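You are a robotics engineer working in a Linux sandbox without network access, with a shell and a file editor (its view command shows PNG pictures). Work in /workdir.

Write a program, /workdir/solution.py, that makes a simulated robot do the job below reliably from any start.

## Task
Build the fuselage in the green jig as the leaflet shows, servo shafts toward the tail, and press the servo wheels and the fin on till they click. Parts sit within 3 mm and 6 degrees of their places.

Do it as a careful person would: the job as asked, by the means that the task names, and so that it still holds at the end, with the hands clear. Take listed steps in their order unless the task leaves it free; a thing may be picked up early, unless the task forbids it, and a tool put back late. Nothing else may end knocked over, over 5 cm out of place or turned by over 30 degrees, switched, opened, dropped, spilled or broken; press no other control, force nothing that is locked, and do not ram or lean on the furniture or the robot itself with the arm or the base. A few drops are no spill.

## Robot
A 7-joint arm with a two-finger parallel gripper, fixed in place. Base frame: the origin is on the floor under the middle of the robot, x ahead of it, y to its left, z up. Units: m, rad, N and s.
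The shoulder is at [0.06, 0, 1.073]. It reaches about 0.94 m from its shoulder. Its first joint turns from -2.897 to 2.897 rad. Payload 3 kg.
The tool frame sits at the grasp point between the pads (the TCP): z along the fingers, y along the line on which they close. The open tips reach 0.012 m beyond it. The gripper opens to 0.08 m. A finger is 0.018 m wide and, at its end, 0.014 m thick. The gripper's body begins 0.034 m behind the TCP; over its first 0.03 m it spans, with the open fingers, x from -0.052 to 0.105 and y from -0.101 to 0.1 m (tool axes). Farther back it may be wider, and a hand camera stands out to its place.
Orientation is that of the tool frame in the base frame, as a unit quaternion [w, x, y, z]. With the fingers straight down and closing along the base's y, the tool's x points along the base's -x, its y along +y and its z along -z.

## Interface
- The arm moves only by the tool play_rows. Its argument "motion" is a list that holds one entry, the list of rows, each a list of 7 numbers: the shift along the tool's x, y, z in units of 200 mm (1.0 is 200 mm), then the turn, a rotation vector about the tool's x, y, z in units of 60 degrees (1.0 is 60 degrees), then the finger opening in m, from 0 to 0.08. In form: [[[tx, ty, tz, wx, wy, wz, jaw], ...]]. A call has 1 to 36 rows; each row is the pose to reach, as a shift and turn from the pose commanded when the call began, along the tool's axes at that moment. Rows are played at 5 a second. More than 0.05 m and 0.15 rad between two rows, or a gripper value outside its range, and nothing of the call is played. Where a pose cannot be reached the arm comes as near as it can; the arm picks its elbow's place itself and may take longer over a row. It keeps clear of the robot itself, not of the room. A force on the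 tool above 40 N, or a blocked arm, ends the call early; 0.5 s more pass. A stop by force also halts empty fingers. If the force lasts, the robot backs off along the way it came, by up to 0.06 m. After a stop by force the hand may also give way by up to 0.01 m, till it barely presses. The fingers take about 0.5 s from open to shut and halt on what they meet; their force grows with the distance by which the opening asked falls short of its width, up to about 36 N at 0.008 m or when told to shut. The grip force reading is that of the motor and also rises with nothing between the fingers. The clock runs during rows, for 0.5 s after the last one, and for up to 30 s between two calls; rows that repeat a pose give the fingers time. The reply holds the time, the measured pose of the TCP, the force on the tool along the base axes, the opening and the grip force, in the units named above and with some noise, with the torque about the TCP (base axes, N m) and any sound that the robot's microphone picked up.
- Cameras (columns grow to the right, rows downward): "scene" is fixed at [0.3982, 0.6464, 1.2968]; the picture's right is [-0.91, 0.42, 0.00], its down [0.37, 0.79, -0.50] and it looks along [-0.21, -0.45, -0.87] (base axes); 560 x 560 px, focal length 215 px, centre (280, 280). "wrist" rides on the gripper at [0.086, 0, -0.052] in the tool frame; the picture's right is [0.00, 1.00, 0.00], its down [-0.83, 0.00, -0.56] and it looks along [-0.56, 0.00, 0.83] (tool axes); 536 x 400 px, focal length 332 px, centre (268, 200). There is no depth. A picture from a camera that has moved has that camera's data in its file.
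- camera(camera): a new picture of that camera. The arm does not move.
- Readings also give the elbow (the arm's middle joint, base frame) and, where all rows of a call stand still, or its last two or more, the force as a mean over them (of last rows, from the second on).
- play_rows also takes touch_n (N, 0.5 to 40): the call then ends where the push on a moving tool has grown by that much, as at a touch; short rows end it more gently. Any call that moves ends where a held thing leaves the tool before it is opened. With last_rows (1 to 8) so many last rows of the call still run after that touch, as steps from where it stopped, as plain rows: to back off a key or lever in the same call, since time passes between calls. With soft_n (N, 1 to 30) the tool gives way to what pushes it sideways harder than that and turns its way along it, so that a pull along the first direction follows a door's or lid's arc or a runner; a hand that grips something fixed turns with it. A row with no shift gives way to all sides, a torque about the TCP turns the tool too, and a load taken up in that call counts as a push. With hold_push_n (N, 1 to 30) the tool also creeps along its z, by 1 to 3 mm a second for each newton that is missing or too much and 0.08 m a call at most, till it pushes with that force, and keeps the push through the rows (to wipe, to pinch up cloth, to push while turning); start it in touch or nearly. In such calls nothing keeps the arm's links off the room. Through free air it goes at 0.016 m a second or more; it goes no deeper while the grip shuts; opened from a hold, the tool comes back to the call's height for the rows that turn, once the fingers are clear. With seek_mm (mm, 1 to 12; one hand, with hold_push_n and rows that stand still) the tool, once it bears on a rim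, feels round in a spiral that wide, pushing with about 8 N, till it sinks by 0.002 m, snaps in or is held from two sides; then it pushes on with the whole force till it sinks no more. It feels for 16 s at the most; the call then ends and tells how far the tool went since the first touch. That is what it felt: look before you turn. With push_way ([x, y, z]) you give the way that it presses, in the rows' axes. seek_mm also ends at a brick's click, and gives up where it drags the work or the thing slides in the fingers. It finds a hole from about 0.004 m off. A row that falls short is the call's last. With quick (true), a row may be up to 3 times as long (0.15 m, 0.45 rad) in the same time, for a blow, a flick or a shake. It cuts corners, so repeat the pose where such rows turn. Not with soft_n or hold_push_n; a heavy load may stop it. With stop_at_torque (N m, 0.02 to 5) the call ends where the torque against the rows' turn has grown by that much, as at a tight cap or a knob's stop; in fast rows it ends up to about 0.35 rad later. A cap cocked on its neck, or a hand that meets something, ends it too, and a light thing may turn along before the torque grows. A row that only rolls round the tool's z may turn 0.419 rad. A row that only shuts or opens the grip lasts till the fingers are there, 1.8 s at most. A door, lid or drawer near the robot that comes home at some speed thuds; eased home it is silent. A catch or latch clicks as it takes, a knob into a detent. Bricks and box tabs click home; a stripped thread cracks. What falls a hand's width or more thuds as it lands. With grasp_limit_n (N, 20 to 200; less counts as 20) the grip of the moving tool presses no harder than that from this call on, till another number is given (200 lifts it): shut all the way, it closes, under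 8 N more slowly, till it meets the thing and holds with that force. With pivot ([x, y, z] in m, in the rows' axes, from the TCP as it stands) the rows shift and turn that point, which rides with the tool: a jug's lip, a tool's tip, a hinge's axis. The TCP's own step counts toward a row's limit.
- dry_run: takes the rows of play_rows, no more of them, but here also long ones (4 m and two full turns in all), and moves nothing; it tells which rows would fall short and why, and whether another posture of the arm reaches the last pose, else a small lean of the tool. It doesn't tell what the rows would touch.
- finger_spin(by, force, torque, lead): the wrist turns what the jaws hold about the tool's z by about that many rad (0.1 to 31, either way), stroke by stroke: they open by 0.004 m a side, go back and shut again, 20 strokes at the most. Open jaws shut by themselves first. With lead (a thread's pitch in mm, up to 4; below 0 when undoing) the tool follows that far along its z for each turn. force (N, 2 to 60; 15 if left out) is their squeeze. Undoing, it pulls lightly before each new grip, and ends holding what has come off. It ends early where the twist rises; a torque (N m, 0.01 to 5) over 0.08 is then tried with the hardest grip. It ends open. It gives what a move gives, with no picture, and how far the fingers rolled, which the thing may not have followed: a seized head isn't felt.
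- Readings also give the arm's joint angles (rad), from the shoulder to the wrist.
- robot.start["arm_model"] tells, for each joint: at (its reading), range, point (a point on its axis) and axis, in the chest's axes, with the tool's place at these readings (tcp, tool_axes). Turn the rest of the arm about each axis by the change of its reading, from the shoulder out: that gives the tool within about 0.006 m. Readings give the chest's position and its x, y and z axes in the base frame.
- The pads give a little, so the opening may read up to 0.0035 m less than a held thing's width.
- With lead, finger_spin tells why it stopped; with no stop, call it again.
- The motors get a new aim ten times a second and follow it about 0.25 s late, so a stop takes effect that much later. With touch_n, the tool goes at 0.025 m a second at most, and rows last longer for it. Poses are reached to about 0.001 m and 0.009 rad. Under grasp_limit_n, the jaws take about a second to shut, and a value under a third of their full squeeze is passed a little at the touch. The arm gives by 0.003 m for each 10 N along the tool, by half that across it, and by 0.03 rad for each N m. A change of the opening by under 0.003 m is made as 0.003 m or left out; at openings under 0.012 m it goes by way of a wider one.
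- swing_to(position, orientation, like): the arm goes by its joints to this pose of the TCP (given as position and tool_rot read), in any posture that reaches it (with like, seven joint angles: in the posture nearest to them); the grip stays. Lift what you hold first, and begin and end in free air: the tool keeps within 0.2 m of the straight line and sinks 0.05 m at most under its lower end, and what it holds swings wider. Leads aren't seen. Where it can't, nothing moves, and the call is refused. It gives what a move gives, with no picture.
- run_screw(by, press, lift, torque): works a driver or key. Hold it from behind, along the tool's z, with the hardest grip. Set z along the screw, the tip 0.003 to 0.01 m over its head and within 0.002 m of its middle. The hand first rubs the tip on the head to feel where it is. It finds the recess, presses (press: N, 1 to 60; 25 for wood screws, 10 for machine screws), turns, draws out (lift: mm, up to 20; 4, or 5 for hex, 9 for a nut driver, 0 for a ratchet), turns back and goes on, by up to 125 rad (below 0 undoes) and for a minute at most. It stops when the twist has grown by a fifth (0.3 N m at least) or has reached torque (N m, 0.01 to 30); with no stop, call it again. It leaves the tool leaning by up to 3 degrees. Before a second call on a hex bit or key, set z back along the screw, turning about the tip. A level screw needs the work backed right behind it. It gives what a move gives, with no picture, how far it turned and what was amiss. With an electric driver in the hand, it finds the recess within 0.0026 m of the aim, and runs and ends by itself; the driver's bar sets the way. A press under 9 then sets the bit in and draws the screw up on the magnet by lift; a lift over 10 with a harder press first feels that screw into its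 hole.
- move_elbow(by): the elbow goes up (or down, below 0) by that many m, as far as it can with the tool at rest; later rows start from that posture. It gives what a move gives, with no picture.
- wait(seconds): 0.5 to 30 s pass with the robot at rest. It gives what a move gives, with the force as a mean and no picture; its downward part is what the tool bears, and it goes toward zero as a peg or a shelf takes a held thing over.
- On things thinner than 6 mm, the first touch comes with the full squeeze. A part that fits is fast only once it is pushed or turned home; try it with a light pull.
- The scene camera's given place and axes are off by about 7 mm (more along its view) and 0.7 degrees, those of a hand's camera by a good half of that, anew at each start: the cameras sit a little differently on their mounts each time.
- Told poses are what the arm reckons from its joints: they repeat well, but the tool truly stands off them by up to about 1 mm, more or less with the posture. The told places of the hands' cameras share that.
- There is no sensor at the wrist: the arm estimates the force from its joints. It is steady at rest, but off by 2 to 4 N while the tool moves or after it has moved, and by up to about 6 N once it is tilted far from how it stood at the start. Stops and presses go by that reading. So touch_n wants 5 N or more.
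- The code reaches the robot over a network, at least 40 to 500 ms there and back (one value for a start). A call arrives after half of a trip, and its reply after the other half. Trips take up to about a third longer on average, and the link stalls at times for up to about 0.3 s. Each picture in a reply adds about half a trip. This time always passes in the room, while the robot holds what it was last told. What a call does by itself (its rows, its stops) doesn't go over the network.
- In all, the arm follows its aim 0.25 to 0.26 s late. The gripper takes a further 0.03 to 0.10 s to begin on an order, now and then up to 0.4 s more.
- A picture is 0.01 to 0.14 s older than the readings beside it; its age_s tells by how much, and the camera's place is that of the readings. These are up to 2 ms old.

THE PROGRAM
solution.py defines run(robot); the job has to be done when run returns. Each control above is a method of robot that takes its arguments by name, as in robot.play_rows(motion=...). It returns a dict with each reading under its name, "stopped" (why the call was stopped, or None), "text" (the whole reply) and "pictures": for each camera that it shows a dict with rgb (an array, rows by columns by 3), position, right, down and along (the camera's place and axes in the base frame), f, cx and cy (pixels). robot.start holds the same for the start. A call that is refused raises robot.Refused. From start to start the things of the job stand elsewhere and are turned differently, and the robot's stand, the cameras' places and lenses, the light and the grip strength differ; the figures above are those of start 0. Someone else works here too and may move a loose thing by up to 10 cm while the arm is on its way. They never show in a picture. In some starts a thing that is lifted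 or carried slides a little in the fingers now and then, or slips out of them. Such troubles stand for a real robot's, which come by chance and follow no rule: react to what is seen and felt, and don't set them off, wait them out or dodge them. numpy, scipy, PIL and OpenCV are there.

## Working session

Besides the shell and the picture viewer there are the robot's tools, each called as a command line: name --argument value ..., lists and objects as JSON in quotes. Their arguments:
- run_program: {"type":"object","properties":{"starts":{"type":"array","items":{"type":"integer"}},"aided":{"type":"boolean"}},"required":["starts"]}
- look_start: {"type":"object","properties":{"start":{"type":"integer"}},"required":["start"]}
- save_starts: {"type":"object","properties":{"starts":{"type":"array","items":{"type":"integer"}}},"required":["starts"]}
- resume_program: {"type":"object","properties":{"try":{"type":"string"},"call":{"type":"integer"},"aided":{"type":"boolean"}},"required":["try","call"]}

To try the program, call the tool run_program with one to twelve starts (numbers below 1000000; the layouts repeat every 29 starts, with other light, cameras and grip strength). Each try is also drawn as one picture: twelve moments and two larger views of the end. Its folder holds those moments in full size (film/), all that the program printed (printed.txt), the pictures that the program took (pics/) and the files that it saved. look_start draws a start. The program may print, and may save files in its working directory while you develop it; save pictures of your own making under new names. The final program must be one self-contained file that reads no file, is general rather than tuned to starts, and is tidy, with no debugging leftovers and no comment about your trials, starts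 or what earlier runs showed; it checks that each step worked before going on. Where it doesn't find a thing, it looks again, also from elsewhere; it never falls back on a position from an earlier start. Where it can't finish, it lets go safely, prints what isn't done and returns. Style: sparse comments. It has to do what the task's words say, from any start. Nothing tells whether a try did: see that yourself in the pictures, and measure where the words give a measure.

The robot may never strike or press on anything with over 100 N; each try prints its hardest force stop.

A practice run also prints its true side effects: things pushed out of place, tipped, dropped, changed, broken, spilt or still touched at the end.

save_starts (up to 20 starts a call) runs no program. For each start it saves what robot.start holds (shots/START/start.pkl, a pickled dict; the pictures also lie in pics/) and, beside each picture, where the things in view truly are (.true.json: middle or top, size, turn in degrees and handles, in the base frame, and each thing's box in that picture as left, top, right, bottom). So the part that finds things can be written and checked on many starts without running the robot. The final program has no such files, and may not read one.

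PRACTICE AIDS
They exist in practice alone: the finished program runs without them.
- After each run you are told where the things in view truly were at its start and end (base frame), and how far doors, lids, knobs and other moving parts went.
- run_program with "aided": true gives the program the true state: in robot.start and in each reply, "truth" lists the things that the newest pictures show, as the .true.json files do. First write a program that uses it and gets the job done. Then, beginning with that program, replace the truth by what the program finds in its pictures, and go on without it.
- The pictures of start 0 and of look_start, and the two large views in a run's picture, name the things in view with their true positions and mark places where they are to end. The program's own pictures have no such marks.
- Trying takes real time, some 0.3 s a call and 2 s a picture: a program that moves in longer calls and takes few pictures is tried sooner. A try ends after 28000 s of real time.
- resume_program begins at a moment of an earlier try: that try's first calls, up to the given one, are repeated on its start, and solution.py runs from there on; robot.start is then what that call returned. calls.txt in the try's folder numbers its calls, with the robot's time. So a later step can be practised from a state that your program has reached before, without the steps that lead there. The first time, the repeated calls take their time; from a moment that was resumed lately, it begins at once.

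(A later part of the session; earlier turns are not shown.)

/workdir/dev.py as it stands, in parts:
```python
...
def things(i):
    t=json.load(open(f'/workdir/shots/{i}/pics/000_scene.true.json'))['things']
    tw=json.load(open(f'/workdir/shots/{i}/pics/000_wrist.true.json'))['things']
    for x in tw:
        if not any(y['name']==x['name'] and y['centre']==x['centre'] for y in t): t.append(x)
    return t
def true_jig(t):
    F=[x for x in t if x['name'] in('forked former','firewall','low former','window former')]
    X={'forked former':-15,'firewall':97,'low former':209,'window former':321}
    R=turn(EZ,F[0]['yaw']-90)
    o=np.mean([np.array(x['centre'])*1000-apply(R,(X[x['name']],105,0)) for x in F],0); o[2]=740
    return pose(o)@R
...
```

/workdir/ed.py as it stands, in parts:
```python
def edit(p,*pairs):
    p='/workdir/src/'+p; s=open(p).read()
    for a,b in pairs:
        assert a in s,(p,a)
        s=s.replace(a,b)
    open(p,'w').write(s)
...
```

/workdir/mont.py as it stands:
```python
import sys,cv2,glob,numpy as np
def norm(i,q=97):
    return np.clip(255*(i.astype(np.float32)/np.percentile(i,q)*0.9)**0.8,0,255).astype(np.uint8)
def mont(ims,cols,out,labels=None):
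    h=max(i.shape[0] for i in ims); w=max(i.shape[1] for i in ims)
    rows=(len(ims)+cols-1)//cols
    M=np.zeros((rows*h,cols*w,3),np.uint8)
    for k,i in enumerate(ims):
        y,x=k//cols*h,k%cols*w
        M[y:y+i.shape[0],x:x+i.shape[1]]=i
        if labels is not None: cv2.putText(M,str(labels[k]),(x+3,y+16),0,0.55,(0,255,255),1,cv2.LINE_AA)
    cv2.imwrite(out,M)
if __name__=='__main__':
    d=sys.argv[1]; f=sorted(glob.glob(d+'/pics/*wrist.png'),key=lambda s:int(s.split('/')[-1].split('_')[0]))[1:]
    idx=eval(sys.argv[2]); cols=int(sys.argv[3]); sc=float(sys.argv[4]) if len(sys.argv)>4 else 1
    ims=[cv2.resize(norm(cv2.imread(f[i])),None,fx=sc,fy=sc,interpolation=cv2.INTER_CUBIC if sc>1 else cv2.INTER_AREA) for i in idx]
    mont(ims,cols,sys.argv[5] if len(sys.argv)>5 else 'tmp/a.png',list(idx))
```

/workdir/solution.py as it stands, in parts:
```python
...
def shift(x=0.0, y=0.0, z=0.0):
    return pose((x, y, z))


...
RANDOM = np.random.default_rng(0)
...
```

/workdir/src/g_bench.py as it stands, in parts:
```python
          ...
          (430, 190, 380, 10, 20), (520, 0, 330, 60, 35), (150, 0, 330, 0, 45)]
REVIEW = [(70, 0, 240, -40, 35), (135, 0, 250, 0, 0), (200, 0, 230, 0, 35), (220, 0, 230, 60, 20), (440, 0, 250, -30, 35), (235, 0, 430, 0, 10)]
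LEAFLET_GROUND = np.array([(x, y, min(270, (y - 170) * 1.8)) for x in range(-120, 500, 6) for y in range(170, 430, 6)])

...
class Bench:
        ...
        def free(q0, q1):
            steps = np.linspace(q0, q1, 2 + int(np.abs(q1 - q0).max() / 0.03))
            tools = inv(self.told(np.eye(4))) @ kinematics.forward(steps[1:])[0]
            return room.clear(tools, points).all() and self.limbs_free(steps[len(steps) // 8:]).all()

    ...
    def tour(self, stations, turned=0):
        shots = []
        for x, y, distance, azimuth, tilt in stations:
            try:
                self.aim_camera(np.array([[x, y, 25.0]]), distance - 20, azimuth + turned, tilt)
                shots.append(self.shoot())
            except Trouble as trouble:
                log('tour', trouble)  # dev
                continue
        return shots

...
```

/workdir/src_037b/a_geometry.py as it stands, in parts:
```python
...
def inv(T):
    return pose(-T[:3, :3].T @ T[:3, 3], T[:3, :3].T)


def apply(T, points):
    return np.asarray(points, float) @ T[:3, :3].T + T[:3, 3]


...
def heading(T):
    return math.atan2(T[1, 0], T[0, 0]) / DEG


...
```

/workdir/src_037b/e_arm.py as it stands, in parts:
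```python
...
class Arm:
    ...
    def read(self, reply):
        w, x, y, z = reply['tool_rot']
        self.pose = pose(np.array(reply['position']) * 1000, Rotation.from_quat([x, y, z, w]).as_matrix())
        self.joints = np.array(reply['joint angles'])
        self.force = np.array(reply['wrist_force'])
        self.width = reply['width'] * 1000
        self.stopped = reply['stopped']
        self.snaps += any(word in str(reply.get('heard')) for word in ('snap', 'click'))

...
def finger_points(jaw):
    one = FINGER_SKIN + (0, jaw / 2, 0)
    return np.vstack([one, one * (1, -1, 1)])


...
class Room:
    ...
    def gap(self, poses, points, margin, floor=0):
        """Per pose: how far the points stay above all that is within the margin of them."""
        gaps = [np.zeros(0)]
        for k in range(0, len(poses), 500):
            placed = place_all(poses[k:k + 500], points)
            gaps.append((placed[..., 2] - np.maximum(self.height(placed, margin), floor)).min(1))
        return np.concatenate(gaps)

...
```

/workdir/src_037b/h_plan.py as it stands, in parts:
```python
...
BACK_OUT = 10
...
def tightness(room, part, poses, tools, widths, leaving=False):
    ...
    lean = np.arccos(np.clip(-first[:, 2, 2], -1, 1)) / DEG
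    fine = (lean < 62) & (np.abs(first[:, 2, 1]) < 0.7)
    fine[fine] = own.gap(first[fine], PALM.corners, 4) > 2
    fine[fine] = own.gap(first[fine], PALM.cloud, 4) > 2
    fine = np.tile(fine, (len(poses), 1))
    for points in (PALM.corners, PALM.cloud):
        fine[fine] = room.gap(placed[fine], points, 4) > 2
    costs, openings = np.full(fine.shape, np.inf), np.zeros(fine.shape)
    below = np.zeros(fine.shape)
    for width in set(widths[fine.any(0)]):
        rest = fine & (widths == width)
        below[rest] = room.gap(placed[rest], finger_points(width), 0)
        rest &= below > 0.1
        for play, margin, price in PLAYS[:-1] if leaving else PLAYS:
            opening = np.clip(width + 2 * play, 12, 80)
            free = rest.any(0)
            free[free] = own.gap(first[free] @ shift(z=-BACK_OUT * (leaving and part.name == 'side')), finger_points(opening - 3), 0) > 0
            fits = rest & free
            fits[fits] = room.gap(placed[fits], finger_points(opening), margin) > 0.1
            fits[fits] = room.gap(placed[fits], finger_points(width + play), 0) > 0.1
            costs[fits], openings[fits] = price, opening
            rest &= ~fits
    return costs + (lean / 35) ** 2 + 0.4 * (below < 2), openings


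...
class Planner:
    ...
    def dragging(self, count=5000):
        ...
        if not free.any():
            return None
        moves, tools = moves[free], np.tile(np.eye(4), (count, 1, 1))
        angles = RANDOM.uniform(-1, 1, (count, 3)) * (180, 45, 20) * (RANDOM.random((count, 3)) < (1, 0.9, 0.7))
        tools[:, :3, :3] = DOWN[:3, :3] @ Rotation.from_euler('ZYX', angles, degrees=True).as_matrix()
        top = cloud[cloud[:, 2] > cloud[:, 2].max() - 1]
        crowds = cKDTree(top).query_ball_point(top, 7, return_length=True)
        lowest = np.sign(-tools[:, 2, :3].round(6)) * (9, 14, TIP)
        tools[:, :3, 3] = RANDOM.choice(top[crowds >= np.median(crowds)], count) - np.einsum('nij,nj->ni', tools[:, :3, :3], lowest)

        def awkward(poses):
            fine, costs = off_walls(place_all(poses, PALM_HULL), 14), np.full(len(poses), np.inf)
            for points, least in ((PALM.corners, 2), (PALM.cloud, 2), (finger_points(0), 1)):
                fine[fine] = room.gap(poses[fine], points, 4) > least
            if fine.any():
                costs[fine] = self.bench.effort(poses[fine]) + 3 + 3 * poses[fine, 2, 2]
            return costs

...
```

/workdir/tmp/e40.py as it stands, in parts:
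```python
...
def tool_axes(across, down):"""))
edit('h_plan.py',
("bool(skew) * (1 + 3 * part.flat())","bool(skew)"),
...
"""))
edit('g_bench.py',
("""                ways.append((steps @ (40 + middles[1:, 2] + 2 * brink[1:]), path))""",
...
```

```bash
cd /workdir && PYTHONPATH=. python3 - <<'E'
from ed import *
edit('g_bench.py',
("""            except Trouble as trouble:
                log('tour', trouble)  # dev
                continue
""","""            except Trouble:
                log('tour', traceback.format_exc(0))  # dev
                continue
"""),
("REVIEW = [(70, 0, 240, -40, 35), (135, 0, 250, 0, 0), (200, 0, 230, 0, 35), (220, 0, 230, 60, 20), (440, 0, 250, -30, 35), (235, 0, 430, 0, 10)]",
 "REVIEW = [(70, 0, 240, -40, 35), (135, 0, 250, 0, 0), (200, 0, 230, 0, 35), (220, 0, 230, 60, 20),\n          (440, 0, 250, -30, 35), (235, 0, 430, 0, 10)]"))
edit('e_arm.py',("        self.force = np.array(reply['wrist_force'])\n","        self.force = np.array(reply['wrist_force'])  # dev\n"))
edit('h_plan.py',
("""            free[free] = own.gap(first[free] @ shift(z=-BACK_OUT * (leaving and part.name == 'side')), finger_points(opening - 3), 0) > 0
""","""            free[free] = own.gap(first[free] @ backed_out, finger_points(opening - 3), 0) > 0
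"""),
("""    below = np.zeros(fine.shape)
""","""    below, backed_out = np.zeros(fine.shape), shift(z=-BACK_OUT * (leaving and part.name == 'side'))
"""),
("""        tools[:, :3, 3] = RANDOM.choice(top[crowds >= np.median(crowds)], count) - np.einsum('nij,nj->ni', tools[:, :3, :3], lowest)
""","""        spots = RANDOM.choice(top[crowds >= np.median(crowds)], count)
        tools[:, :3, 3] = spots - np.einsum('nij,nj->ni', tools[:, :3, :3], lowest)
"""))
E
python3 build.py final; python3 tmp/unused.py | head -3; cp solution.py final_038.py; cp -r src src_038; tail -15 solution.py
```

```text
2719 lines
attrs set()
long []
["# log of red over green, of blue over green, and of brightness, all against the table's", '        logs = np.log(small + 6)', '        dx, dy = (cv2.Sobel(np.log(view.smooth + 20), -1, *way) / 8 for way in ((1, 0), (0, 1)))', '            light = np.log(sample(view.smooth[..., 1], view.project(points)) + 10)', '            light = np.log(sample(view.smooth[..., 1], view.project(points)) + 10)', '        spots = [cv2.morphologyEx(np.log(view.smooth.min(2) + 10), cv2.MORPH_BLACKHAT, np.ones((size, size))) for view in views]']
                    self.place(part)
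        return [part for part in self.review() if not part.within(3, 6)]


def run(robot):
    builder = Builder(robot)
    try:
        builder.take_stock(builder.find_jig())
        missing = builder.build()
    except Exception as trouble:
        print('Stopped:', trouble)
        missing = [part for part in builder.parts if not part.placed]
        builder.let_go()
    builder.attempt(builder.rise, 200 - builder.tool[2, 3])
    print('Not done: ' + ', '.join(part.name for part in missing) if missing else 'The fuselage is built.')
```

run_program --starts '[220,221,222,223,224,225,226,227,228,229,230,231]'

```text
start 220: the program ran to its end; ended at 2120 s after 1217 calls; force stops 0; side effects: none; picture: runs/038_start220/film.png
truly, at the start (base frame, m): forked former middle [0.571, -0.292, 0.781], turned -45.0 degrees; firewall middle [0.492, -0.371, 0.772], turned -45.0 degrees; low former middle [0.412, -0.45, 0.768], turned -45.0 degrees; window former middle [0.333, -0.53, 0.781], turned -45.0 degrees; nose hatch middle [0.202, -0.823, 0.754], turned -115.0 degrees; wing dowel middle [0.111, -0.433, 0.759], turned -45.0 degrees; wing dowel middle [0.139, -0.461, 0.759], turned -45.0 degrees; fuselage side middle [0.251, -0.162, 0.777], turned -135.0 degrees; fuselage side middle [0.278, -0.196, 0.777], turned -135.0 degrees; tail boom middle [0.373, -0.225, 0.764], turned 26.0 degrees; tailplane middle [0.065, -0.387, 0.754], turned -45.0 degrees; micro servo middle [0.029, -0.494, 0.746], turned -68.0 degrees; micro servo middle [0.016, -0.644, 0.76], turned -26.0 degrees; small battery middle [0.068, -0.545, 0.759], turned 43.0 degrees; receiver middle [-0.044, -0.465, 0.748], turned 50.0 degrees; servo plate middle [0.107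, -0.623, 0.749], turned 106.0 degrees
truly, at the end (base frame, m): forked former middle [0.359, -0.355, 0.782], turned -135.0 degrees; firewall middle [0.486, -0.228, 0.773], turned 45.0 degrees; low former middle [0.295, -0.418, 0.769], turned 45.0 degrees; window former middle [0.423, -0.291, 0.782], turned -135.0 degrees; nose hatch middle [0.458, -0.256, 0.809], turned -135.0 degrees; wing dowel middle [0.371, -0.343, 0.812], turned 45.0 degrees; wing dowel middle [0.41, -0.303, 0.812], turned -135.0 degrees; fuselage side middle [0.368, -0.301, 0.789], turned -135.0 degrees; fuselage side middle [0.413, -0.345, 0.789], turned -135.0 degrees; tail boom middle [0.254, -0.46, 0.79], turned -135.0 degrees; tailplane middle [0.158, -0.556, 0.793], turned -135.0 degrees; micro servo middle [0.314, -0.373, 0.802], turned -135.0 degrees; micro servo middle [0.338, -0.398, 0.802], turned -135.0 degrees; receiver middle [0.39, -0.324, 0.78], turned -135.0 degrees; servo plate middle [0.327, -0.386, 0.801], turned 45.0 degrees; servo wheel middle [0.311, -0.377, 0.819], turned -133.0 degrees
Setback: the arm cannot get there
The fuselage is built.

start 221: the program ran to its end; ended at 1976 s after 1133 calls; force stops 0; side effects: none; picture: runs/038_start221/film.png
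truly, at the start (base frame, m): forked former middle [0.61, 0.347, 0.781], turned 0.0 degrees; low former middle [0.61, 0.123, 0.768], turned 0.0 degrees; window former middle [0.61, 0.011, 0.781], turned 0.0 degrees; nose hatch middle [0.616, -0.131, 0.754], turned -125.0 degrees; wing dowel middle [0.385, -0.078, 0.759], turned 0.0 degrees; wing dowel middle [0.425, -0.078, 0.759], turned 0.0 degrees; fuselage side middle [0.307, 0.215, 0.779], turned -90.0 degrees; fuselage side middle [0.352, 0.215, 0.779], turned -90.0 degrees; tail boom middle [0.407, 0.217, 0.772], turned -90.0 degrees; tailplane middle [0.314, -0.091, 0.754], turned 0.0 degrees; micro servo middle [0.41, -0.354, 0.746], turned 38.0 degrees; micro servo middle [0.535, -0.346, 0.756], turned 156.0 degrees; small battery middle [0.693, 0.084, 0.756], turned 105.0 degrees; receiver middle [0.409, -0.166, 0.761], turned 47.0 degrees; servo plate middle [0.741, -0.24, 0.741], turned 110.0 degrees; servo wheel middle [0.469, -0.257, 0.748], turned -91.0 degrees
truly, at the end (base frame, m): forked former middle [0.505, 0.152, 0.782], turned -90.0 degrees; firewall middle [0.505, 0.332, 0.773], turned 90.0 degrees; low former middle [0.505, 0.062, 0.769], turned -90.0 degrees; window former middle [0.505, 0.242, 0.782], turned -90.0 degrees; nose hatch middle [0.505, 0.292, 0.809], turned -90.0 degrees; wing dowel middle [0.505, 0.169, 0.812], turned 90.0 degrees; wing dowel middle [0.504, 0.225, 0.812], turned -90.0 degrees; fuselage side middle [0.473, 0.197, 0.789], turned -90.0 degrees; fuselage side middle [0.536, 0.196, 0.789], turned -90.0 degrees; tail boom middle [0.505, 0.002, 0.79], turned -90.0 degrees; tailplane middle [0.505, -0.133, 0.793], turned -90.0 degrees; micro servo middle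 [0.487, 0.107, 0.802], turned -90.0 degrees; micro servo middle [0.52, 0.107, 0.802], turned -90.0 degrees; small battery middle [0.506, 0.287, 0.775], turned -90.0 degrees; receiver middle [0.505, 0.197, 0.78], turned 90.0 degrees; servo plate middle [0.504, 0.107, 0.801], turned -90.0 degrees
The fuselage is built.

start 222: the program ran to its end; ended at 2251 s after 1170 calls; force stops 0; side effects: none; picture: runs/038_start222/film.png
truly, at the start (base frame, m): forked former middle [0.15, 0.783, 0.781], turned 45.0 degrees; firewall middle [0.23, 0.704, 0.772], turned 45.0 degrees; low former middle [0.309, 0.624, 0.768], turned 45.0 degrees; window former middle [0.388, 0.545, 0.781], turned 45.0 degrees; nose hatch middle [0.628, 0.591, 0.754], turned 119.0 degrees; wing dowel middle [0.32, 0.351, 0.759], turned 45.0 degrees; fuselage side middle [0.002, 0.452, 0.773], turned -44.0 degrees; fuselage side middle [0.024, 0.517, 0.777], turned -49.0 degrees; tail boom middle [0.099, 0.547, 0.772], turned -45.0 degrees; tailplane middle [0.256, 0.272, 0.754], turned 48.0 degrees; micro servo middle [0.33, 0.144, 0.756], turned 90.0 degrees; micro servo middle [0.587, 0.262, 0.76], turned -13.0 degrees; small battery middle [0.421, 0.297, 0.756], turned 40.0 degrees; receiver middle [0.544, 0.436, 0.748], turned -173.0 degrees; servo plate middle [0.27, 0.256, 0.757], turned 123.0 degrees; servo wheel middle [0.455, 0.245, 0.748], turned -40.0 degrees
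truly, at the end (base frame, m): forked former middle [0.214, 0.57, 0.782], turned 135.0 degrees; firewall middle [0.087, 0.698, 0.773], turned 135.0 degrees; low former middle [0.277, 0.507, 0.769], turned -45.0 degrees; window former middle [0.15, 0.634, 0.782], turned -45.0 degrees; nose hatch middle [0.115, 0.67, 0.809], turned -45.0 degrees; wing dowel middle [0.203, 0.583, 0.812], turned -45.0 degrees; wing dowel middle [0.162, 0.621, 0.812], turned -45.0 degrees; fuselage side middle [0.204, 0.624, 0.789], turned -45.0 degrees; fuselage side middle [0.16, 0.58, 0.789], turned -45.0 degrees; tail boom middle [0.319, 0.465, 0.79], turned -45.0 degrees; tailplane middle [0.415, 0.37, 0.793], turned -45.0 degrees; micro servo middle [0.257, 0.55, 0.802], turned -45.0 degrees; micro servo middle [0.233, 0.526, 0.802], turned -45.0 degrees; small battery middle [0.119, 0.666, 0.775], turned 135.0 degrees; receiver middle [0.182, 0.603, 0.78], turned -45.0 degrees; servo plate middle [0.245, 0.538, 0.8], turned 135.0 degrees
truly, parts that move: vice jaw slides from 0 (shut) to 80 (open) mm: 0 at the start, 0 to 0 on the way, 0 at the end
The fuselage is built.

start 223: the program ran to its end; ended at 1924 s after 1177 calls; force stops 0; side effects: none; picture: runs/038_start223/film.png
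truly, at the start (base frame, m): forked former middle [0.186, 0.747, 0.781], turned 45.0 degrees; firewall middle [0.265, 0.668, 0.772], turned 45.0 degrees; low former middle [0.344, 0.589, 0.768], turned 45.0 degrees; window former middle [0.423, 0.51, 0.781], turned 45.0 degrees; nose hatch middle [0.596, 0.445, 0.754], turned -155.0 degrees; wing dowel middle [0.327, 0.288, 0.759], turned 45.0 degrees; wing dowel middle [0.355, 0.316, 0.759], turned 45.0 degrees; fuselage side middle [0.074, 0.441, 0.779], turned -40.0 degrees; fuselage side middle [0.097, 0.472, 0.779], turned -45.0 degrees; tail boom middle [0.256, 0.563, 0.773], turned -52.0 degrees; tailplane middle [0.281, 0.242, 0.754], turned 45.0 degrees; micro servo middle [0.562, 0.337, 0.76], turned 133.0 degrees; micro servo middle [0.568, 0.267, 0.76], turned 68.0 degrees; small battery middle [0.502, 0.233, 0.76], turned -39.0 degrees; receiver middle [0.387, 0.086, 0.761], turned 17.0 degrees; servo plate middle [0.317, 0.165, 0.752], turned 15.0 degrees
truly, at the end (base frame, m): forked former middle [0.249, 0.537, 0.782], turned -45.0 degrees; firewall middle [0.121, 0.663, 0.773], turned 135.0 degrees; low former middle [0.313, 0.472, 0.769], turned -45.0 degrees; window former middle [0.185, 0.6, 0.782], turned 135.0 degrees; nose hatch middle [0.15, 0.634, 0.809], turned -45.0 degrees; wing dowel middle [0.237, 0.548, 0.812], turned -45.0 degrees; wing dowel middle [0.197, 0.587, 0.812], turned -45.0 degrees; fuselage side middle [0.195, 0.546, 0.789], turned -45.0 degrees; fuselage side middle [0.239, 0.59, 0.789], turned -45.0 degrees; tail boom middle [0.355, 0.43, 0.79], turned -45.0 degrees; tailplane middle [0.45, 0.334, 0.793], turned -45.0 degrees; micro servo middle [0.292, 0.515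, 0.802], turned -45.0 degrees; micro servo middle [0.268, 0.492, 0.802], turned -45.0 degrees; small battery middle [0.154, 0.632, 0.775], turned 135.0 degrees; receiver middle [0.218, 0.567, 0.78], turned -46.0 degrees; servo plate middle [0.28, 0.504, 0.8], turned 135.0 degrees
Setback: the battery slipped out of the fingers
Setback: the receiver slipped out of the fingers
The fuselage is built.

start 224: the program ran to its end; ended at 2122 s after 1207 calls; force stops 0; side effects: none; picture: runs/038_start224/film.png
truly, at the start (base frame, m): forked former middle [0.61, 0.297, 0.781], turned 0.0 degrees; firewall middle [0.61, 0.185, 0.772], turned 0.0 degrees; low former middle [0.61, 0.073, 0.768], turned 0.0 degrees; window former middle [0.61, -0.039, 0.781], turned 0.0 degrees; nose hatch middle [0.819, -0.258, 0.754], turned 149.0 degrees; wing dowel middle [0.385, -0.128, 0.759], turned 0.0 degrees; wing dowel middle [0.425, -0.128, 0.759], turned 0.0 degrees; fuselage side middle [0.277, 0.136, 0.773], turned -87.0 degrees; fuselage side middle [0.383, 0.125, 0.777], turned -89.0 degrees; tail boom middle [0.544, 0.033, 0.77], turned -89.0 degrees; tailplane middle [0.321, -0.141, 0.754], turned 0.0 degrees; micro servo middle [0.426, -0.019, 0.756], turned -98.0 degrees; micro servo middle [0.629, -0.38, 0.76], turned 162.0 degrees; small battery middle [0.619, -0.202, 0.756], turned 83.0 degrees; receiver middle [0.485, -0.238, 0.761], turned -3.0 degrees; servo plate middle [0.509, -0.323, 0.755], turned 9.0 degrees
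truly, at the end (base frame, m): forked former middle [0.505, 0.102, 0.782], turned -90.0 degrees; firewall middle [0.505, 0.282, 0.773], turned 90.0 degrees; low former middle [0.505, 0.012, 0.769], turned 90.0 degrees; window former middle [0.505, 0.192, 0.782], turned -90.0 degrees; nose hatch middle [0.506, 0.243, 0.809], turned -90.0 degrees; wing dowel middle [0.507, 0.12, 0.812], turned 90.0 degrees; wing dowel middle [0.505, 0.175, 0.812], turned -90.0 degrees; fuselage side middle [0.536, 0.147, 0.789], turned -90.0 degrees; fuselage side middle [0.474, 0.148, 0.789], turned -90.0 degrees; tail boom middle [0.505, -0.047, 0.79], turned -90.0 degrees; tailplane middle [0.505, -0.182, 0.793], turned -90.0 degrees; micro servo middle [0.522, 0.058, 0.802], turned -90.0 degrees; micro servo middle [0.488, 0.058, 0.802], turned -90.0 degrees; small battery middle [0.505, 0.237, 0.775], turned -90.0 degrees; receiver middle [0.505, 0.147, 0.78], turned 90.0 degrees; servo plate middle [0.505, 0.058, 0.801], turned -90.0 degrees
Setback: the battery slipped out of the fingers
Setback: the servo slipped out of the fingers
Setback: the fin cannot be lined up
The fuselage is built.

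start 225: the program ran to its end; ended at 2588 s after 1396 calls; force stops 0; side effects: none; picture: runs/038_start225/film.png
truly, at the start (base frame, m): forked former middle [0.292, 0.641, 0.781], turned 45.0 degrees; firewall middle [0.371, 0.562, 0.772], turned 45.0 degrees; low former middle [0.45, 0.483, 0.768], turned 45.0 degrees; window former middle [0.53, 0.404, 0.781], turned 45.0 degrees; nose hatch middle [0.813, 0.313, 0.754], turned 78.0 degrees; wing dowel middle [0.433, 0.181, 0.759], turned 45.0 degrees; wing dowel middle [0.461, 0.21, 0.759], turned 45.0 degrees; fuselage side middle [0.171, 0.334, 0.779], turned -45.0 degrees; fuselage side middle [0.203, 0.366, 0.779], turned -45.0 degrees; tail boom middle [0.385, 0.408, 0.773], turned -63.0 degrees; tailplane middle [0.396, 0.121, 0.754], turned 47.0 degrees; micro servo middle [0.545, 0.015, 0.76], turned -145.0 degrees; micro servo middle [0.495, 0.116, 0.756], turned -107.0 degrees; small battery middle [0.527, -0.047, 0.756], turned -33.0 degrees; receiver middle [0.594, 0.187, 0.76], turned -41.0 degrees; servo plate middle [0.709, 0.12, 0.75], turned 61.0 degrees
truly, at the end (base frame, m): forked former middle [0.355, 0.429, 0.782], turned -45.0 degrees; firewall middle [0.228, 0.556, 0.773], turned -45.0 degrees; low former middle [0.419, 0.366, 0.769], turned 135.0 degrees; window former middle [0.292, 0.493, 0.782], turned -45.0 degrees; nose hatch middle [0.256, 0.529, 0.809], turned -45.0 degrees; wing dowel middle [0.344, 0.441, 0.812], turned 135.0 degrees; wing dowel middle [0.304, 0.481, 0.812], turned -45.0 degrees; fuselage side middle [0.301, 0.439, 0.789], turned -45.0 degrees; fuselage side middle [0.346, 0.483, 0.789], turned -45.0 degrees; tail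 boom middle [0.461, 0.324, 0.79], turned -45.0 degrees; tailplane middle [0.556, 0.228, 0.793], turned -45.0 degrees; micro servo middle [0.374, 0.384, 0.802], turned -45.0 degrees; micro servo middle [0.399, 0.408, 0.802], turned -45.0 degrees; small battery middle [0.261, 0.525, 0.775], turned 135.0 degrees; receiver middle [0.324, 0.46, 0.78], turned 136.0 degrees; servo plate middle [0.387, 0.397, 0.8], turned -45.0 degrees
truly, parts that move: vice jaw slides from 0 (shut) to 80 (open) mm: 0 at the start, 0 to 0 on the way, 0 at the end; vice handle turns from 0 (shut) to 7200 (open) degrees: 0 at the start, 0 to 0 on the way, 0 at the end
Setback: the receiver slipped out of the fingers
Setback: the receiver slipped out of the fingers
Setback: the firewall has moved
Setback: the grip on the servo failed
Setback: the servo slipped out of the fingers
The fuselage is built.

start 226: the program ran to its end; ended at 1849 s after 1121 calls; force stops 0; side effects: none; picture: runs/038_start226/film.png
truly, at the start (base frame, m): forked former middle [0.61, 0.347, 0.781], turned 0.0 degrees; firewall middle [0.61, 0.235, 0.772], turned 0.0 degrees; low former middle [0.61, 0.123, 0.768], turned 0.0 degrees; window former middle [0.61, 0.011, 0.781], turned 0.0 degrees; nose hatch middle [0.784, -0.192, 0.754], turned 71.0 degrees; fuselage side middle [0.288, 0.177, 0.775], turned -92.0 degrees; fuselage side middle [0.352, 0.215, 0.779], turned -90.0 degrees; tail boom middle [0.407, 0.217, 0.772], turned -90.0 degrees; tailplane middle [0.31, -0.095, 0.754], turned 2.0 degrees; micro servo middle [0.438, 0.002, 0.756], turned 38.0 degrees; micro servo middle [0.412, -0.157, 0.756], turned 10.0 degrees; small battery middle [0.463, -0.311,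 0.76], turned 59.0 degrees; receiver middle [0.813, -0.285, 0.761], turned -34.0 degrees; servo plate middle [0.541, -0.225, 0.751], turned 13.0 degrees; tail fin middle [0.62, -0.272, 0.785], turned -90.0 degrees; fuselage leaflet middle [0.797, 0.153, 0.873], turned -81.0 degrees
truly, at the end (base frame, m): forked former middle [0.505, 0.152, 0.782], turned -90.0 degrees; firewall middle [0.505, 0.332, 0.773], turned -90.0 degrees; low former middle [0.505, 0.062, 0.769], turned -90.0 degrees; window former middle [0.505, 0.242, 0.782], turned -90.0 degrees; nose hatch middle [0.505, 0.292, 0.809], turned -90.0 degrees; wing dowel middle [0.506, 0.169, 0.812], turned 90.0 degrees; wing dowel middle [0.504, 0.225, 0.812], turned -90.0 degrees; fuselage side middle [0.536, 0.197, 0.789], turned -90.0 degrees; fuselage side middle [0.474, 0.197, 0.789], turned -90.0 degrees; tail boom middle [0.505, 0.002, 0.79], turned -90.0 degrees; tailplane middle [0.505, -0.132, 0.793], turned -90.0 degrees; micro servo middle [0.487, 0.107, 0.802], turned -90.0 degrees; micro servo middle [0.521, 0.108, 0.802], turned -90.0 degrees; small battery middle [0.505, 0.287, 0.775], turned 90.0 degrees; receiver middle [0.506, 0.197, 0.78], turned -90.0 degrees; servo plate middle [0.504, 0.107, 0.8], turned 90.0 degrees
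truly, parts that move: vice jaw slides from 0 (shut) to 80 (open) mm: 0 at the start, 0 to 0 on the way, 0 at the end; vice handle turns from 0 (shut) to 7200 (open) degrees: 0 at the start, 0 to 0 on the way, 0 at the end
Setback: the low former slipped out of the fingers
The fuselage is built.

start 227: the program ran to its end; ended at 2077 s after 1250 calls; force stops 0; side effects: none; picture: runs/038_start227/film.png
truly, at the start (base frame, m): forked former middle [0.327, 0.677, 0.781], turned 45.0 degrees; firewall middle [0.407, 0.598, 0.772], turned 45.0 degrees; low former middle [0.486, 0.518, 0.768], turned 45.0 degrees; window former middle [0.565, 0.439, 0.781], turned 45.0 degrees; nose hatch middle [0.736, 0.4, 0.754], turned -146.0 degrees; wing dowel middle [0.468, 0.217, 0.759], turned 45.0 degrees; wing dowel middle [0.497, 0.245, 0.759], turned 45.0 degrees; fuselage side middle [0.206, 0.369, 0.779], turned -45.0 degrees; fuselage side middle [0.248, 0.357, 0.777], turned -46.0 degrees; tail boom middle [0.212, 0.612, 0.766], turned 105.0 degrees; tailplane middle [0.438, 0.156, 0.754], turned 48.0 degrees; micro servo middle [0.74, 0.136, 0.76], turned 110.0 degrees; micro servo middle [0.644, 0.158, 0.76], turned 158.0 degrees; small battery middle [0.556, 0.156, 0.758], turned 92.0 degrees; receiver middle [0.557, 0.006, 0.753], turned -74.0 degrees; servo plate middle [0.838, 0.339, 0.741], turned -85.0 degrees
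truly, at the end (base frame, m): forked former middle [0.39, 0.465, 0.782], turned 135.0 degrees; firewall middle [0.264, 0.592, 0.773], turned 135.0 degrees; low former middle [0.454, 0.401, 0.769], turned 135.0 degrees; window former middle [0.327, 0.528, 0.782], turned -45.0 degrees; nose hatch middle [0.292, 0.564, 0.809], turned -45.0 degrees; wing dowel middle [0.378, 0.476, 0.812], turned 135.0 degrees; wing dowel middle [0.339, 0.517, 0.812], turned -45.0 degrees; fuselage side middle [0.337, 0.474, 0.789], turned -45.0 degrees; fuselage side middle [0.381, 0.519, 0.789], turned -45.0 degrees; tail boom middle [0.496, 0.359, 0.79], turned -45.0 degrees; tailplane middle [0.592, 0.263, 0.793], turned -45.0 degrees; micro servo middle [0.41, 0.421, 0.802], turned -44.0 degrees; micro servo middle [0.434, 0.445, 0.802], turned -45.0 degrees; receiver middle [0.359, 0.496, 0.78], turned -45.0 degrees; servo plate middle [0.422, 0.433, 0.801], turned 135.0 degrees; servo wheel middle [0.437, 0.441, 0.819], turned -46.0 degrees
The fuselage is built.

start 228: the program ran to its end; ended at 2457 s after 1379 calls; force stops 0; side effects: none; picture: runs/038_start228/film.png
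truly, at the start (base frame, m): forked former middle [0.221, 0.783, 0.781], turned 45.0 degrees; firewall middle [0.3, 0.704, 0.772], turned 45.0 degrees; low former middle [0.379, 0.625, 0.768], turned 45.0 degrees; window former middle [0.459, 0.545, 0.781], turned 45.0 degrees; nose hatch middle [0.728, 0.572, 0.754], turned -3.0 degrees; wing dowel middle [0.362, 0.323, 0.759], turned 45.0 degrees; wing dowel middle [0.391, 0.351, 0.759], turned 45.0 degrees; fuselage side middle [0.1, 0.475, 0.779], turned -45.0 degrees; fuselage side middle [0.132, 0.507, 0.779], turned -45.0 degrees; tail boom middle [0.284, 0.529, 0.773], turned -47.0 degrees; tailplane middle [0.295, 0.278, 0.754], turned 44.0 degrees; micro servo middle [0.465, 0.062, 0.756], turned -146.0 degrees; micro servo middle [0.457, 0.115, 0.756], turned 149.0 degrees; small battery middle [0.529, 0.277, 0.76], turned 133.0 degrees; receiver middle [0.642, 0.222, 0.761], turned -122.0 degrees; servo plate middle [0.426, 0.189, 0.752], turned 58.0 degrees
truly, at the end (base frame, m): forked former middle [0.285, 0.571, 0.782], turned 135.0 degrees; firewall middle [0.157, 0.698, 0.773], turned 135.0 degrees; low former middle [0.348, 0.507, 0.769], turned -45.0 degrees; window former middle [0.221, 0.634, 0.782], turned -45.0 degrees; nose hatch middle [0.186, 0.67, 0.809], turned -45.0 degrees; wing dowel middle [0.272, 0.583, 0.812], turned -45.0 degrees; wing dowel middle [0.232, 0.622, 0.812], turned 135.0 degrees; fuselage side middle [0.231, 0.581, 0.789], turned -45.0 degrees; fuselage side middle [0.275, 0.625, 0.789], turned -45.0 degrees; tail boom middle [0.391, 0.465, 0.79], turned -45.0 degrees; tailplane middle [0.486, 0.369, 0.793], turned -45.0 degrees; micro servo middle [0.328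, 0.551, 0.802], turned -45.0 degrees; micro servo middle [0.303, 0.527, 0.802], turned -45.0 degrees; small battery middle [0.19, 0.667, 0.775], turned 135.0 degrees; receiver middle [0.253, 0.603, 0.78], turned 134.0 degrees; servo plate middle [0.316, 0.539, 0.8], turned 135.0 degrees
truly, parts that move: vice jaw slides from 0 (shut) to 80 (open) mm: 0 at the start, 0 to 0 on the way, 0 at the end
Setback: the servo slipped out of the fingers
Setback: the servo wheel slipped out of the fingers
Setback: no free way for the arm
The fuselage is built.

start 229: the program ran to its end; ended at 2291 s after 1115 calls; force stops 0; side effects: none; picture: runs/038_start229/film.png
truly, at the start (base frame, m): forked former middle [0.327, 0.677, 0.781], turned 45.0 degrees; firewall middle [0.407, 0.598, 0.772], turned 45.0 degrees; low former middle [0.486, 0.518, 0.768], turned 45.0 degrees; window former middle [0.565, 0.439, 0.781], turned 45.0 degrees; nose hatch middle [0.68, 0.377, 0.754], turned 39.0 degrees; wing dowel middle [0.468, 0.217, 0.759], turned 45.0 degrees; wing dowel middle [0.497, 0.245, 0.759], turned 45.0 degrees; fuselage side middle [0.206, 0.369, 0.779], turned -45.0 degrees; fuselage side middle [0.238, 0.401, 0.779], turned -45.0 degrees; tail boom middle [0.204, 0.512, 0.771], turned -43.0 degrees; tailplane middle [0.43, 0.149, 0.754], turned 50.0 degrees; micro servo middle [0.763, 0.128, 0.756], turned 15.0 degrees; micro servo middle [0.681, 0.144, 0.76], turned -11.0 degrees; small battery middle [0.558, 0.162, 0.756], turned -153.0 degrees; receiver middle [0.731, 0.293, 0.765], turned 145.0 degrees; servo plate middle [0.822, 0.417, 0.741], turned -73.0 degrees
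truly, at the end (base frame, m): forked former middle [0.391, 0.464, 0.782], turned -45.0 degrees; firewall middle [0.263, 0.592, 0.773], turned -45.0 degrees; low former middle [0.455, 0.401, 0.769], turned 135.0 degrees; window former middle [0.327, 0.528, 0.782], turned 135.0 degrees; nose hatch middle [0.292, 0.563, 0.809], turned -45.0 degrees; wing dowel middle [0.379, 0.477, 0.812], turned 135.0 degrees; wing dowel middle [0.339, 0.516, 0.812], turned -45.0 degrees; fuselage side middle [0.337, 0.474, 0.789], turned -45.0 degrees; fuselage side middle [0.381, 0.518, 0.789], turned -45.0 degrees; tail boom middle [0.497, 0.358, 0.79], turned -45.0 degrees; tailplane middle [0.592, 0.263, 0.793], turned -45.0 degrees; micro servo middle [0.434, 0.445, 0.802], turned -45.0 degrees; micro servo middle [0.41, 0.421, 0.802], turned -45.0 degrees; small battery middle [0.296, 0.56, 0.775], turned 135.0 degrees; receiver middle [0.359, 0.497, 0.78], turned -45.0 degrees; servo plate middle [0.422, 0.433, 0.8], turned 135.0 degrees
Setback: the receiver slipped out of the fingers
The fuselage is built.

start 230: the program ran to its end; ended at 1967 s after 1111 calls; force stops 0; side effects: none; picture: runs/038_start230/film.png
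truly, at the start (base frame, m): forked former middle [0.257, 0.677, 0.781], turned 45.0 degrees; firewall middle [0.336, 0.598, 0.772], turned 45.0 degrees; low former middle [0.415, 0.518, 0.768], turned 45.0 degrees; window former middle [0.494, 0.439, 0.781], turned 45.0 degrees; nose hatch middle [0.598, 0.329, 0.754], turned -130.0 degrees; wing dowel middle [0.398, 0.217, 0.759], turned 45.0 degrees; wing dowel middle [0.426, 0.245, 0.759], turned 45.0 degrees; fuselage side middle [0.136, 0.369, 0.779], turned -45.0 degrees; fuselage side middle [0.168, 0.401, 0.779], turned -45.0 degrees; tail boom middle [0.205, 0.441, 0.772], turned -45.0 degrees; tailplane middle [0.363, 0.158, 0.754], turned 51.0 degrees; micro servo middle [0.213, 0.239, 0.756], turned 140.0 degrees; micro servo middle [0.554, -0.01, 0.756], turned -86.0 degrees; small battery middle [0.709, 0.158, 0.759], turned -101.0 degrees; receiver middle [0.606, 0.157, 0.765], turned 9.0 degrees; servo plate middle [0.793, 0.404, 0.741], turned -178.0 degrees
truly, at the end (base frame, m): forked former middle [0.32, 0.465, 0.782], turned -45.0 degrees; firewall middle [0.193, 0.592, 0.773], turned -45.0 degrees; low former middle [0.383, 0.401, 0.769], turned -45.0 degrees; window former middle [0.256, 0.528, 0.782], turned -45.0 degrees; nose hatch middle [0.221, 0.564, 0.809], turned -45.0 degrees; wing dowel middle [0.308, 0.477, 0.812], turned 135.0 degrees; wing dowel middle [0.268, 0.516, 0.812], turned -45.0 degrees; fuselage side middle [0.266, 0.475, 0.789], turned -45.0 degrees; fuselage side middle [0.31, 0.519, 0.789], turned -45.0 degrees; tail boom middle [0.425, 0.359, 0.79], turned -45.0 degrees; tailplane middle [0.521, 0.264, 0.793], turned -45.0 degrees; micro servo middle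 [0.363, 0.444, 0.802], turned -45.0 degrees; micro servo middle [0.339, 0.42, 0.802], turned -45.0 degrees; small battery middle [0.225, 0.559, 0.775], turned 135.0 degrees; receiver middle [0.288, 0.497, 0.78], turned 135.0 degrees; servo plate middle [0.351, 0.433, 0.8], turned -45.0 degrees
truly, parts that move: vice jaw slides from 0 (shut) to 80 (open) mm: 0 at the start, 0 to 0 on the way, 0 at the end; vice handle turns from 0 (shut) to 7200 (open) degrees: 0 at the start, 0 to 0 on the way, 0 at the end
The fuselage is built.

start 231: the program ran to its end; ended at 1850 s after 1114 calls; force stops 0; side effects: none; picture: runs/038_start231/film.png
truly, at the start (base frame, m): forked former middle [0.221, 0.712, 0.781], turned 45.0 degrees; firewall middle [0.301, 0.633, 0.772], turned 45.0 degrees; low former middle [0.38, 0.554, 0.768], turned 45.0 degrees; window former middle [0.459, 0.474, 0.781], turned 45.0 degrees; nose hatch middle [0.756, 0.371, 0.754], turned -17.0 degrees; wing dowel middle [0.362, 0.252, 0.759], turned 45.0 degrees; wing dowel middle [0.391, 0.28, 0.759], turned 45.0 degrees; fuselage side middle [0.06, 0.409, 0.775], turned -40.0 degrees; fuselage side middle [0.132, 0.436, 0.779], turned -45.0 degrees; tail boom middle [0.17, 0.477, 0.772], turned -45.0 degrees; tailplane middle [0.317, 0.206, 0.754], turned 45.0 degrees; micro servo middle [0.383, 0.112, 0.756], turned 33.0 degrees; micro servo middle [0.668, 0.228, 0.76], turned -33.0 degrees; small battery middle [0.562, 0.369, 0.756], turned -94.0 degrees; receiver middle [0.761, 0.253, 0.748], turned 57.0 degrees; servo plate middle [0.586, 0.25, 0.753], turned -36.0 degrees
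truly, at the end (base frame, m): forked former middle [0.285, 0.5, 0.782], turned 135.0 degrees; firewall middle [0.157, 0.627, 0.773], turned -45.0 degrees; low former middle [0.348, 0.436, 0.769], turned 135.0 degrees; window former middle [0.221, 0.564, 0.782], turned -45.0 degrees; nose hatch middle [0.186, 0.599, 0.809], turned -45.0 degrees; wing dowel middle [0.273, 0.512, 0.812], turned 135.0 degrees; wing dowel middle [0.233, 0.551, 0.812], turned -45.0 degrees; fuselage side middle [0.231, 0.51, 0.789], turned -45.0 degrees; fuselage side middle [0.275, 0.554, 0.789], turned -45.0 degrees; tail boom middle [0.39, 0.394, 0.79], turned -45.0 degrees; tailplane middle [0.486, 0.299, 0.793], turned -45.0 degrees; micro servo middle [0.304, 0.456, 0.802], turned -45.0 degrees; micro servo middle [0.327, 0.48, 0.802], turned -45.0 degrees; small battery middle [0.189, 0.596, 0.775], turned -45.0 degrees; receiver middle [0.253, 0.532, 0.78], turned -45.0 degrees; servo plate middle [0.316, 0.468, 0.8], turned -45.0 degrees
The fuselage is built.
```

```bash
cd /workdir && cat > tmp/e38.txt <<'E'
220 4 359 -355 782 -135;2 486 -228 773 45;5 295 -418 769 45;3 423 -291 782 -135;16 458 -256 809 -135;14 371 -343 812 45;14 410 -303 812 -135;6 368 -301 789 -135;6 413 -345 789 -135;8 254 -460 790 -135;17 158 -556 793 -135;10 314 -373 802 -135;10 338 -398 802 -135;1 390 -324 780 -135;9 327 -386 801 45;12 311 -377 819 -133
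221 4 505 152 782 -90;2 505 332 773 90;5 505 62 769 -90;3 505 242 782 -90;16 505 292 809 -90;14 505 169 812 90;14 504 225 812 -90;6 473 197 789 -90;6 536 196 789 -90;8 505 2 790 -90;17 505 -133 793 -90;10 487 107 802 -90;10 520 107 802 -90;0 506 287 775 -90;1 505 197 780 90;9 504 107 801 -90
222 4 214 570 782 135;2 87 698 773 135;5 277 507 769 -45;3 150 634 782 -45;16 115 670 809 -45;14 203 583 812 -45;14 162 621 812 -45;6 204 624 789 -45;6 160 580 789 -45;8 319 465 790 -45;17 415 370 793 -45;10 257 550 802 -45;10 233 526 802 -45;0 119 666 775 135;1 182 603 780 -45;9 245 538 800 135
223 4 249 537 782 -45;2 121 663 773 135;5 313 472 769 -45;3 185 600 782 135;16 150 634 809 -45;14 237 548 812 -45;14 197 587 812 -45;6 195 546 789 -45;6 239 590 789 -45;8 355 430 790 -45;17 450 334 793 -45;10 292 515 802 -45;10 268 492 802 -45;0 154 632 775 135;1 218 567 780 -46;9 280 504 800 135
224 4 505 102 782 -90;2 505 282 773 90;5 505 12 769 90;3 505 192 782 -90;16 506 243 809 -90;14 507 120 812 90;14 505 175 812 -90;6 536 147 789 -90;6 474 148 789 -90;8 505 -47 790 -90;17 505 -182 793 -90;10 522 58 802 -90;10 488 58 802 -90;0 505 237 775 -90;1 505 147 780 90;9 505 58 801 -90
225 4 355 429 782 -45;2 228 556 773 -45;5 419 366 769 135;3 292 493 782 -45;16 256 529 809 -45;14 344 441 812 135;14 304 481 812 -45;6 301 439 789 -45;6 346 483 789 -45;8 461 324 790 -45;17 556 228 793 -45;10 374 384 802 -45;10 399 408 802 -45;0 261 525 775 135;1 324 460 780 136;9 387 397 800 -45
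226 4 505 152 782 -90;2 505 332 773 -90;5 505 62 769 -90;3 505 242 782 -90;16 505 292 809 -90;14 506 169 812 90;14 504 225 812 -90;6 536 197 789 -90;6 474 197 789 -90;8 505 2 790 -90;17 505 -132 793 -90;10 487 107 802 -90;10 521 108 802 -90;0 505 287 775 90;1 506 197 780 -90;9 504 107 800 90
227 4 390 465 782 135;2 264 592 773 135;5 454 401 769 135;3 327 528 782 -45;16 292 564 809 -45;14 378 476 812 135;14 339 517 812 -45;6 337 474 789 -45;6 381 519 789 -45;8 496 359 790 -45;17 592 263 793 -45;10 410 421 802 -44;10 434 445 802 -45;1 359 496 780 -45;9 422 433 801 135;12 437 441 819 -46
228 4 285 571 782 135;2 157 698 773 135;5 348 507 769 -45;3 221 634 782 -45;16 186 670 809 -45;14 272 583 812 -45;14 232 622 812 135;6 231 581 789 -45;6 275 625 789 -45;8 391 465 790 -45;17 486 369 793 -45;10 328 551 802 -45;10 303 527 802 -45;0 190 667 775 135;1 253 603 780 134;9 316 539 800 135
229 4 391 464 782 -45;2 263 592 773 -45;5 455 401 769 135;3 327 528 782 135;16 292 563 809 -45;14 379 477 812 135;14 339 516 812 -45;6 337 474 789 -45;6 381 518 789 -45;8 497 358 790 -45;17 592 263 793 -45;10 434 445 802 -45;10 410 421 802 -45;0 296 560 775 135;1 359 497 780 -45;9 422 433 800 135
230 4 320 465 782 -45;2 193 592 773 -45;5 383 401 769 -45;3 256 528 782 -45;16 221 564 809 -45;14 308 477 812 135;14 268 516 812 -45;6 266 475 789 -45;6 310 519 789 -45;8 425 359 790 -45;17 521 264 793 -45;10 363 444 802 -45;10 339 420 802 -45;0 225 559 775 135;1 288 497 780 135;9 351 433 800 -45
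231 4 285 500 782 135;2 157 627 773 -45;5 348 436 769 135;3 221 564 782 -45;16 186 599 809 -45;14 273 512 812 135;14 233 551 812 -45;6 231 510 789 -45;6 275 554 789 -45;8 390 394 790 -45;17 486 299 793 -45;10 304 456 802 -45;10 327 480 802 -45;0 189 596 775 -45;1 253 532 780 -45;9 316 468 800 -45
E
cat > tmp/ends.py <<'E'
exec(open('/workdir/dev.py').read())
G={0:(45,0,35),1:(135,0,40),2:(0,0,32.5),3:(90,0,42),4:(180,0,42),5:(270,0,29),6:(135,31,49),7:(135,-31,49),8:(330,0,49.5),9:(225,0,60.5),10:(225,17,62),11:(225,-17,62),12:(230.5,17,78.5),13:(230.5,-17,78.5),14:(107,0,72),15:(163,0,72),16:(39.3,0,69.5),17:(465,0,53),18:(469,0,96)}
for line in open(sys.argv[1]):
    s,rest=line.split(' ',1); Jt=true_jig(things(int(s)%29)); out=[]; worst=0; wy=0
    for item in rest.split(';'):
        k,x,y,z,yaw=map(int,item.split()); p=apply(inv(Jt),(x,y,z))
        k=min((k,k+1) if k in(6,10,12,14) else (k,),key=lambda k:np.linalg.norm(p-G[k]))
        e=p-G[k]; period=360 if k in (6,7,8,10,11,16,17,18) else 30 if k in (12,13) else 180
        dy=(yaw-heading(Jt)+period/2)%period-period/2; wy=max(wy,abs(dy))
        worst=max(worst,np.linalg.norm(e))
        if np.linalg.norm(e)>1.5: out.append('%d:%s'%(k,e.round(1)))
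    print(s,'worst %.1f mm, %.0f deg'%(worst,wy),*out)
E
python3 tmp/ends.py tmp/e38.txt; ls runs/038_start220/film | tail -4; ls runs/038_start220/pics | tail -14
```

```text
220 worst 2.5 mm, 2 deg 8:[-2.2 -0.2  0.5] 11:[-1.1 -2.3  0. ] 10:[-0.4 -1.6  0. ] 9:[-1.1 -0.9  0.5] 13:[-1.7 -1.6  0.5]
221 worst 2.0 mm, 0 deg 10:[-0. -2.  0.]
222 worst 1.6 mm, 0 deg 8:[-1.3 -0.7  0.5] 9:[-0.2 -1.4 -0.5]
223 worst 1.9 mm, 1 deg 4:[-1.7  0.9  0. ] 2:[-1.3 -0.5  0.5] 3:[-1.5  0.2  0. ] 11:[-1.5 -0.5  0. ] 9:[-1.5 -0.5 -0.5]
224 worst 2.2 mm, 0 deg 15:[-1.  2.  0.]
225 worst 1.9 mm, 1 deg 11:[-0.1 -1.9  0. ]
226 worst 1.4 mm, 0 deg
227 worst 1.7 mm, 1 deg 12:[-1.  -1.3  0.5]
228 worst 1.9 mm, 1 deg 14:[-0.8 -1.2  0. ] 11:[-1.5 -1.2  0. ]
229 worst 1.6 mm, 0 deg 16:[ 1.4 -0.5 -0.5]
230 worst 1.6 mm, 0 deg 8:[-1.3 -0.7  0.5]
231 worst 1.5 mm, 0 deg
08_1218s.png
09_1500s.png
10_1753s.png
11_2120s.png
942_wrist.json
942_wrist.png
946_wrist.json
946_wrist.png
953_wrist.json
953_wrist.png
967_wrist.json
967_wrist.png
982_wrist.json
982_wrist.png
992_wrist.json
992_wrist.png
995_wrist.json
995_wrist.png
```

```bash
cd /workdir && cat > tmp/endpics.py <<'E'
import sys,glob,os,cv2,numpy as np
run,idx=sys.argv[1],int(sys.argv[2])
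tiles=[]
for d in sorted(glob.glob('runs/%s_*'%run)):
    p=sorted(glob.glob(d+'/pics/*_wrist.png'),key=lambda f:int(os.path.basename(f).split('_')[0]))
    im=cv2.imread(p[idx]); im=cv2.resize(im,(402,300),interpolation=cv2.INTER_AREA) if len(sys.argv)<4 else im[30:330,67:469]
    im=np.ascontiguousarray(im); cv2.putText(im,d[-3:],(4,18),0,0.6,(0,255,255),2); tiles.append(im)
while len(tiles)%4: tiles.append(tiles[0]*0)
cv2.imwrite(sys.argv[3] if len(sys.argv)>3 else 'tmp/a.png',np.vstack([np.hstack(tiles[i:i+4]) for i in range(0,len(tiles),4)]))
E
python3 tmp/endpics.py 038 -4 tmp/a.png; python3 tmp/endpics.py 038 -2 tmp/b.png
```

```text
(no output)
```

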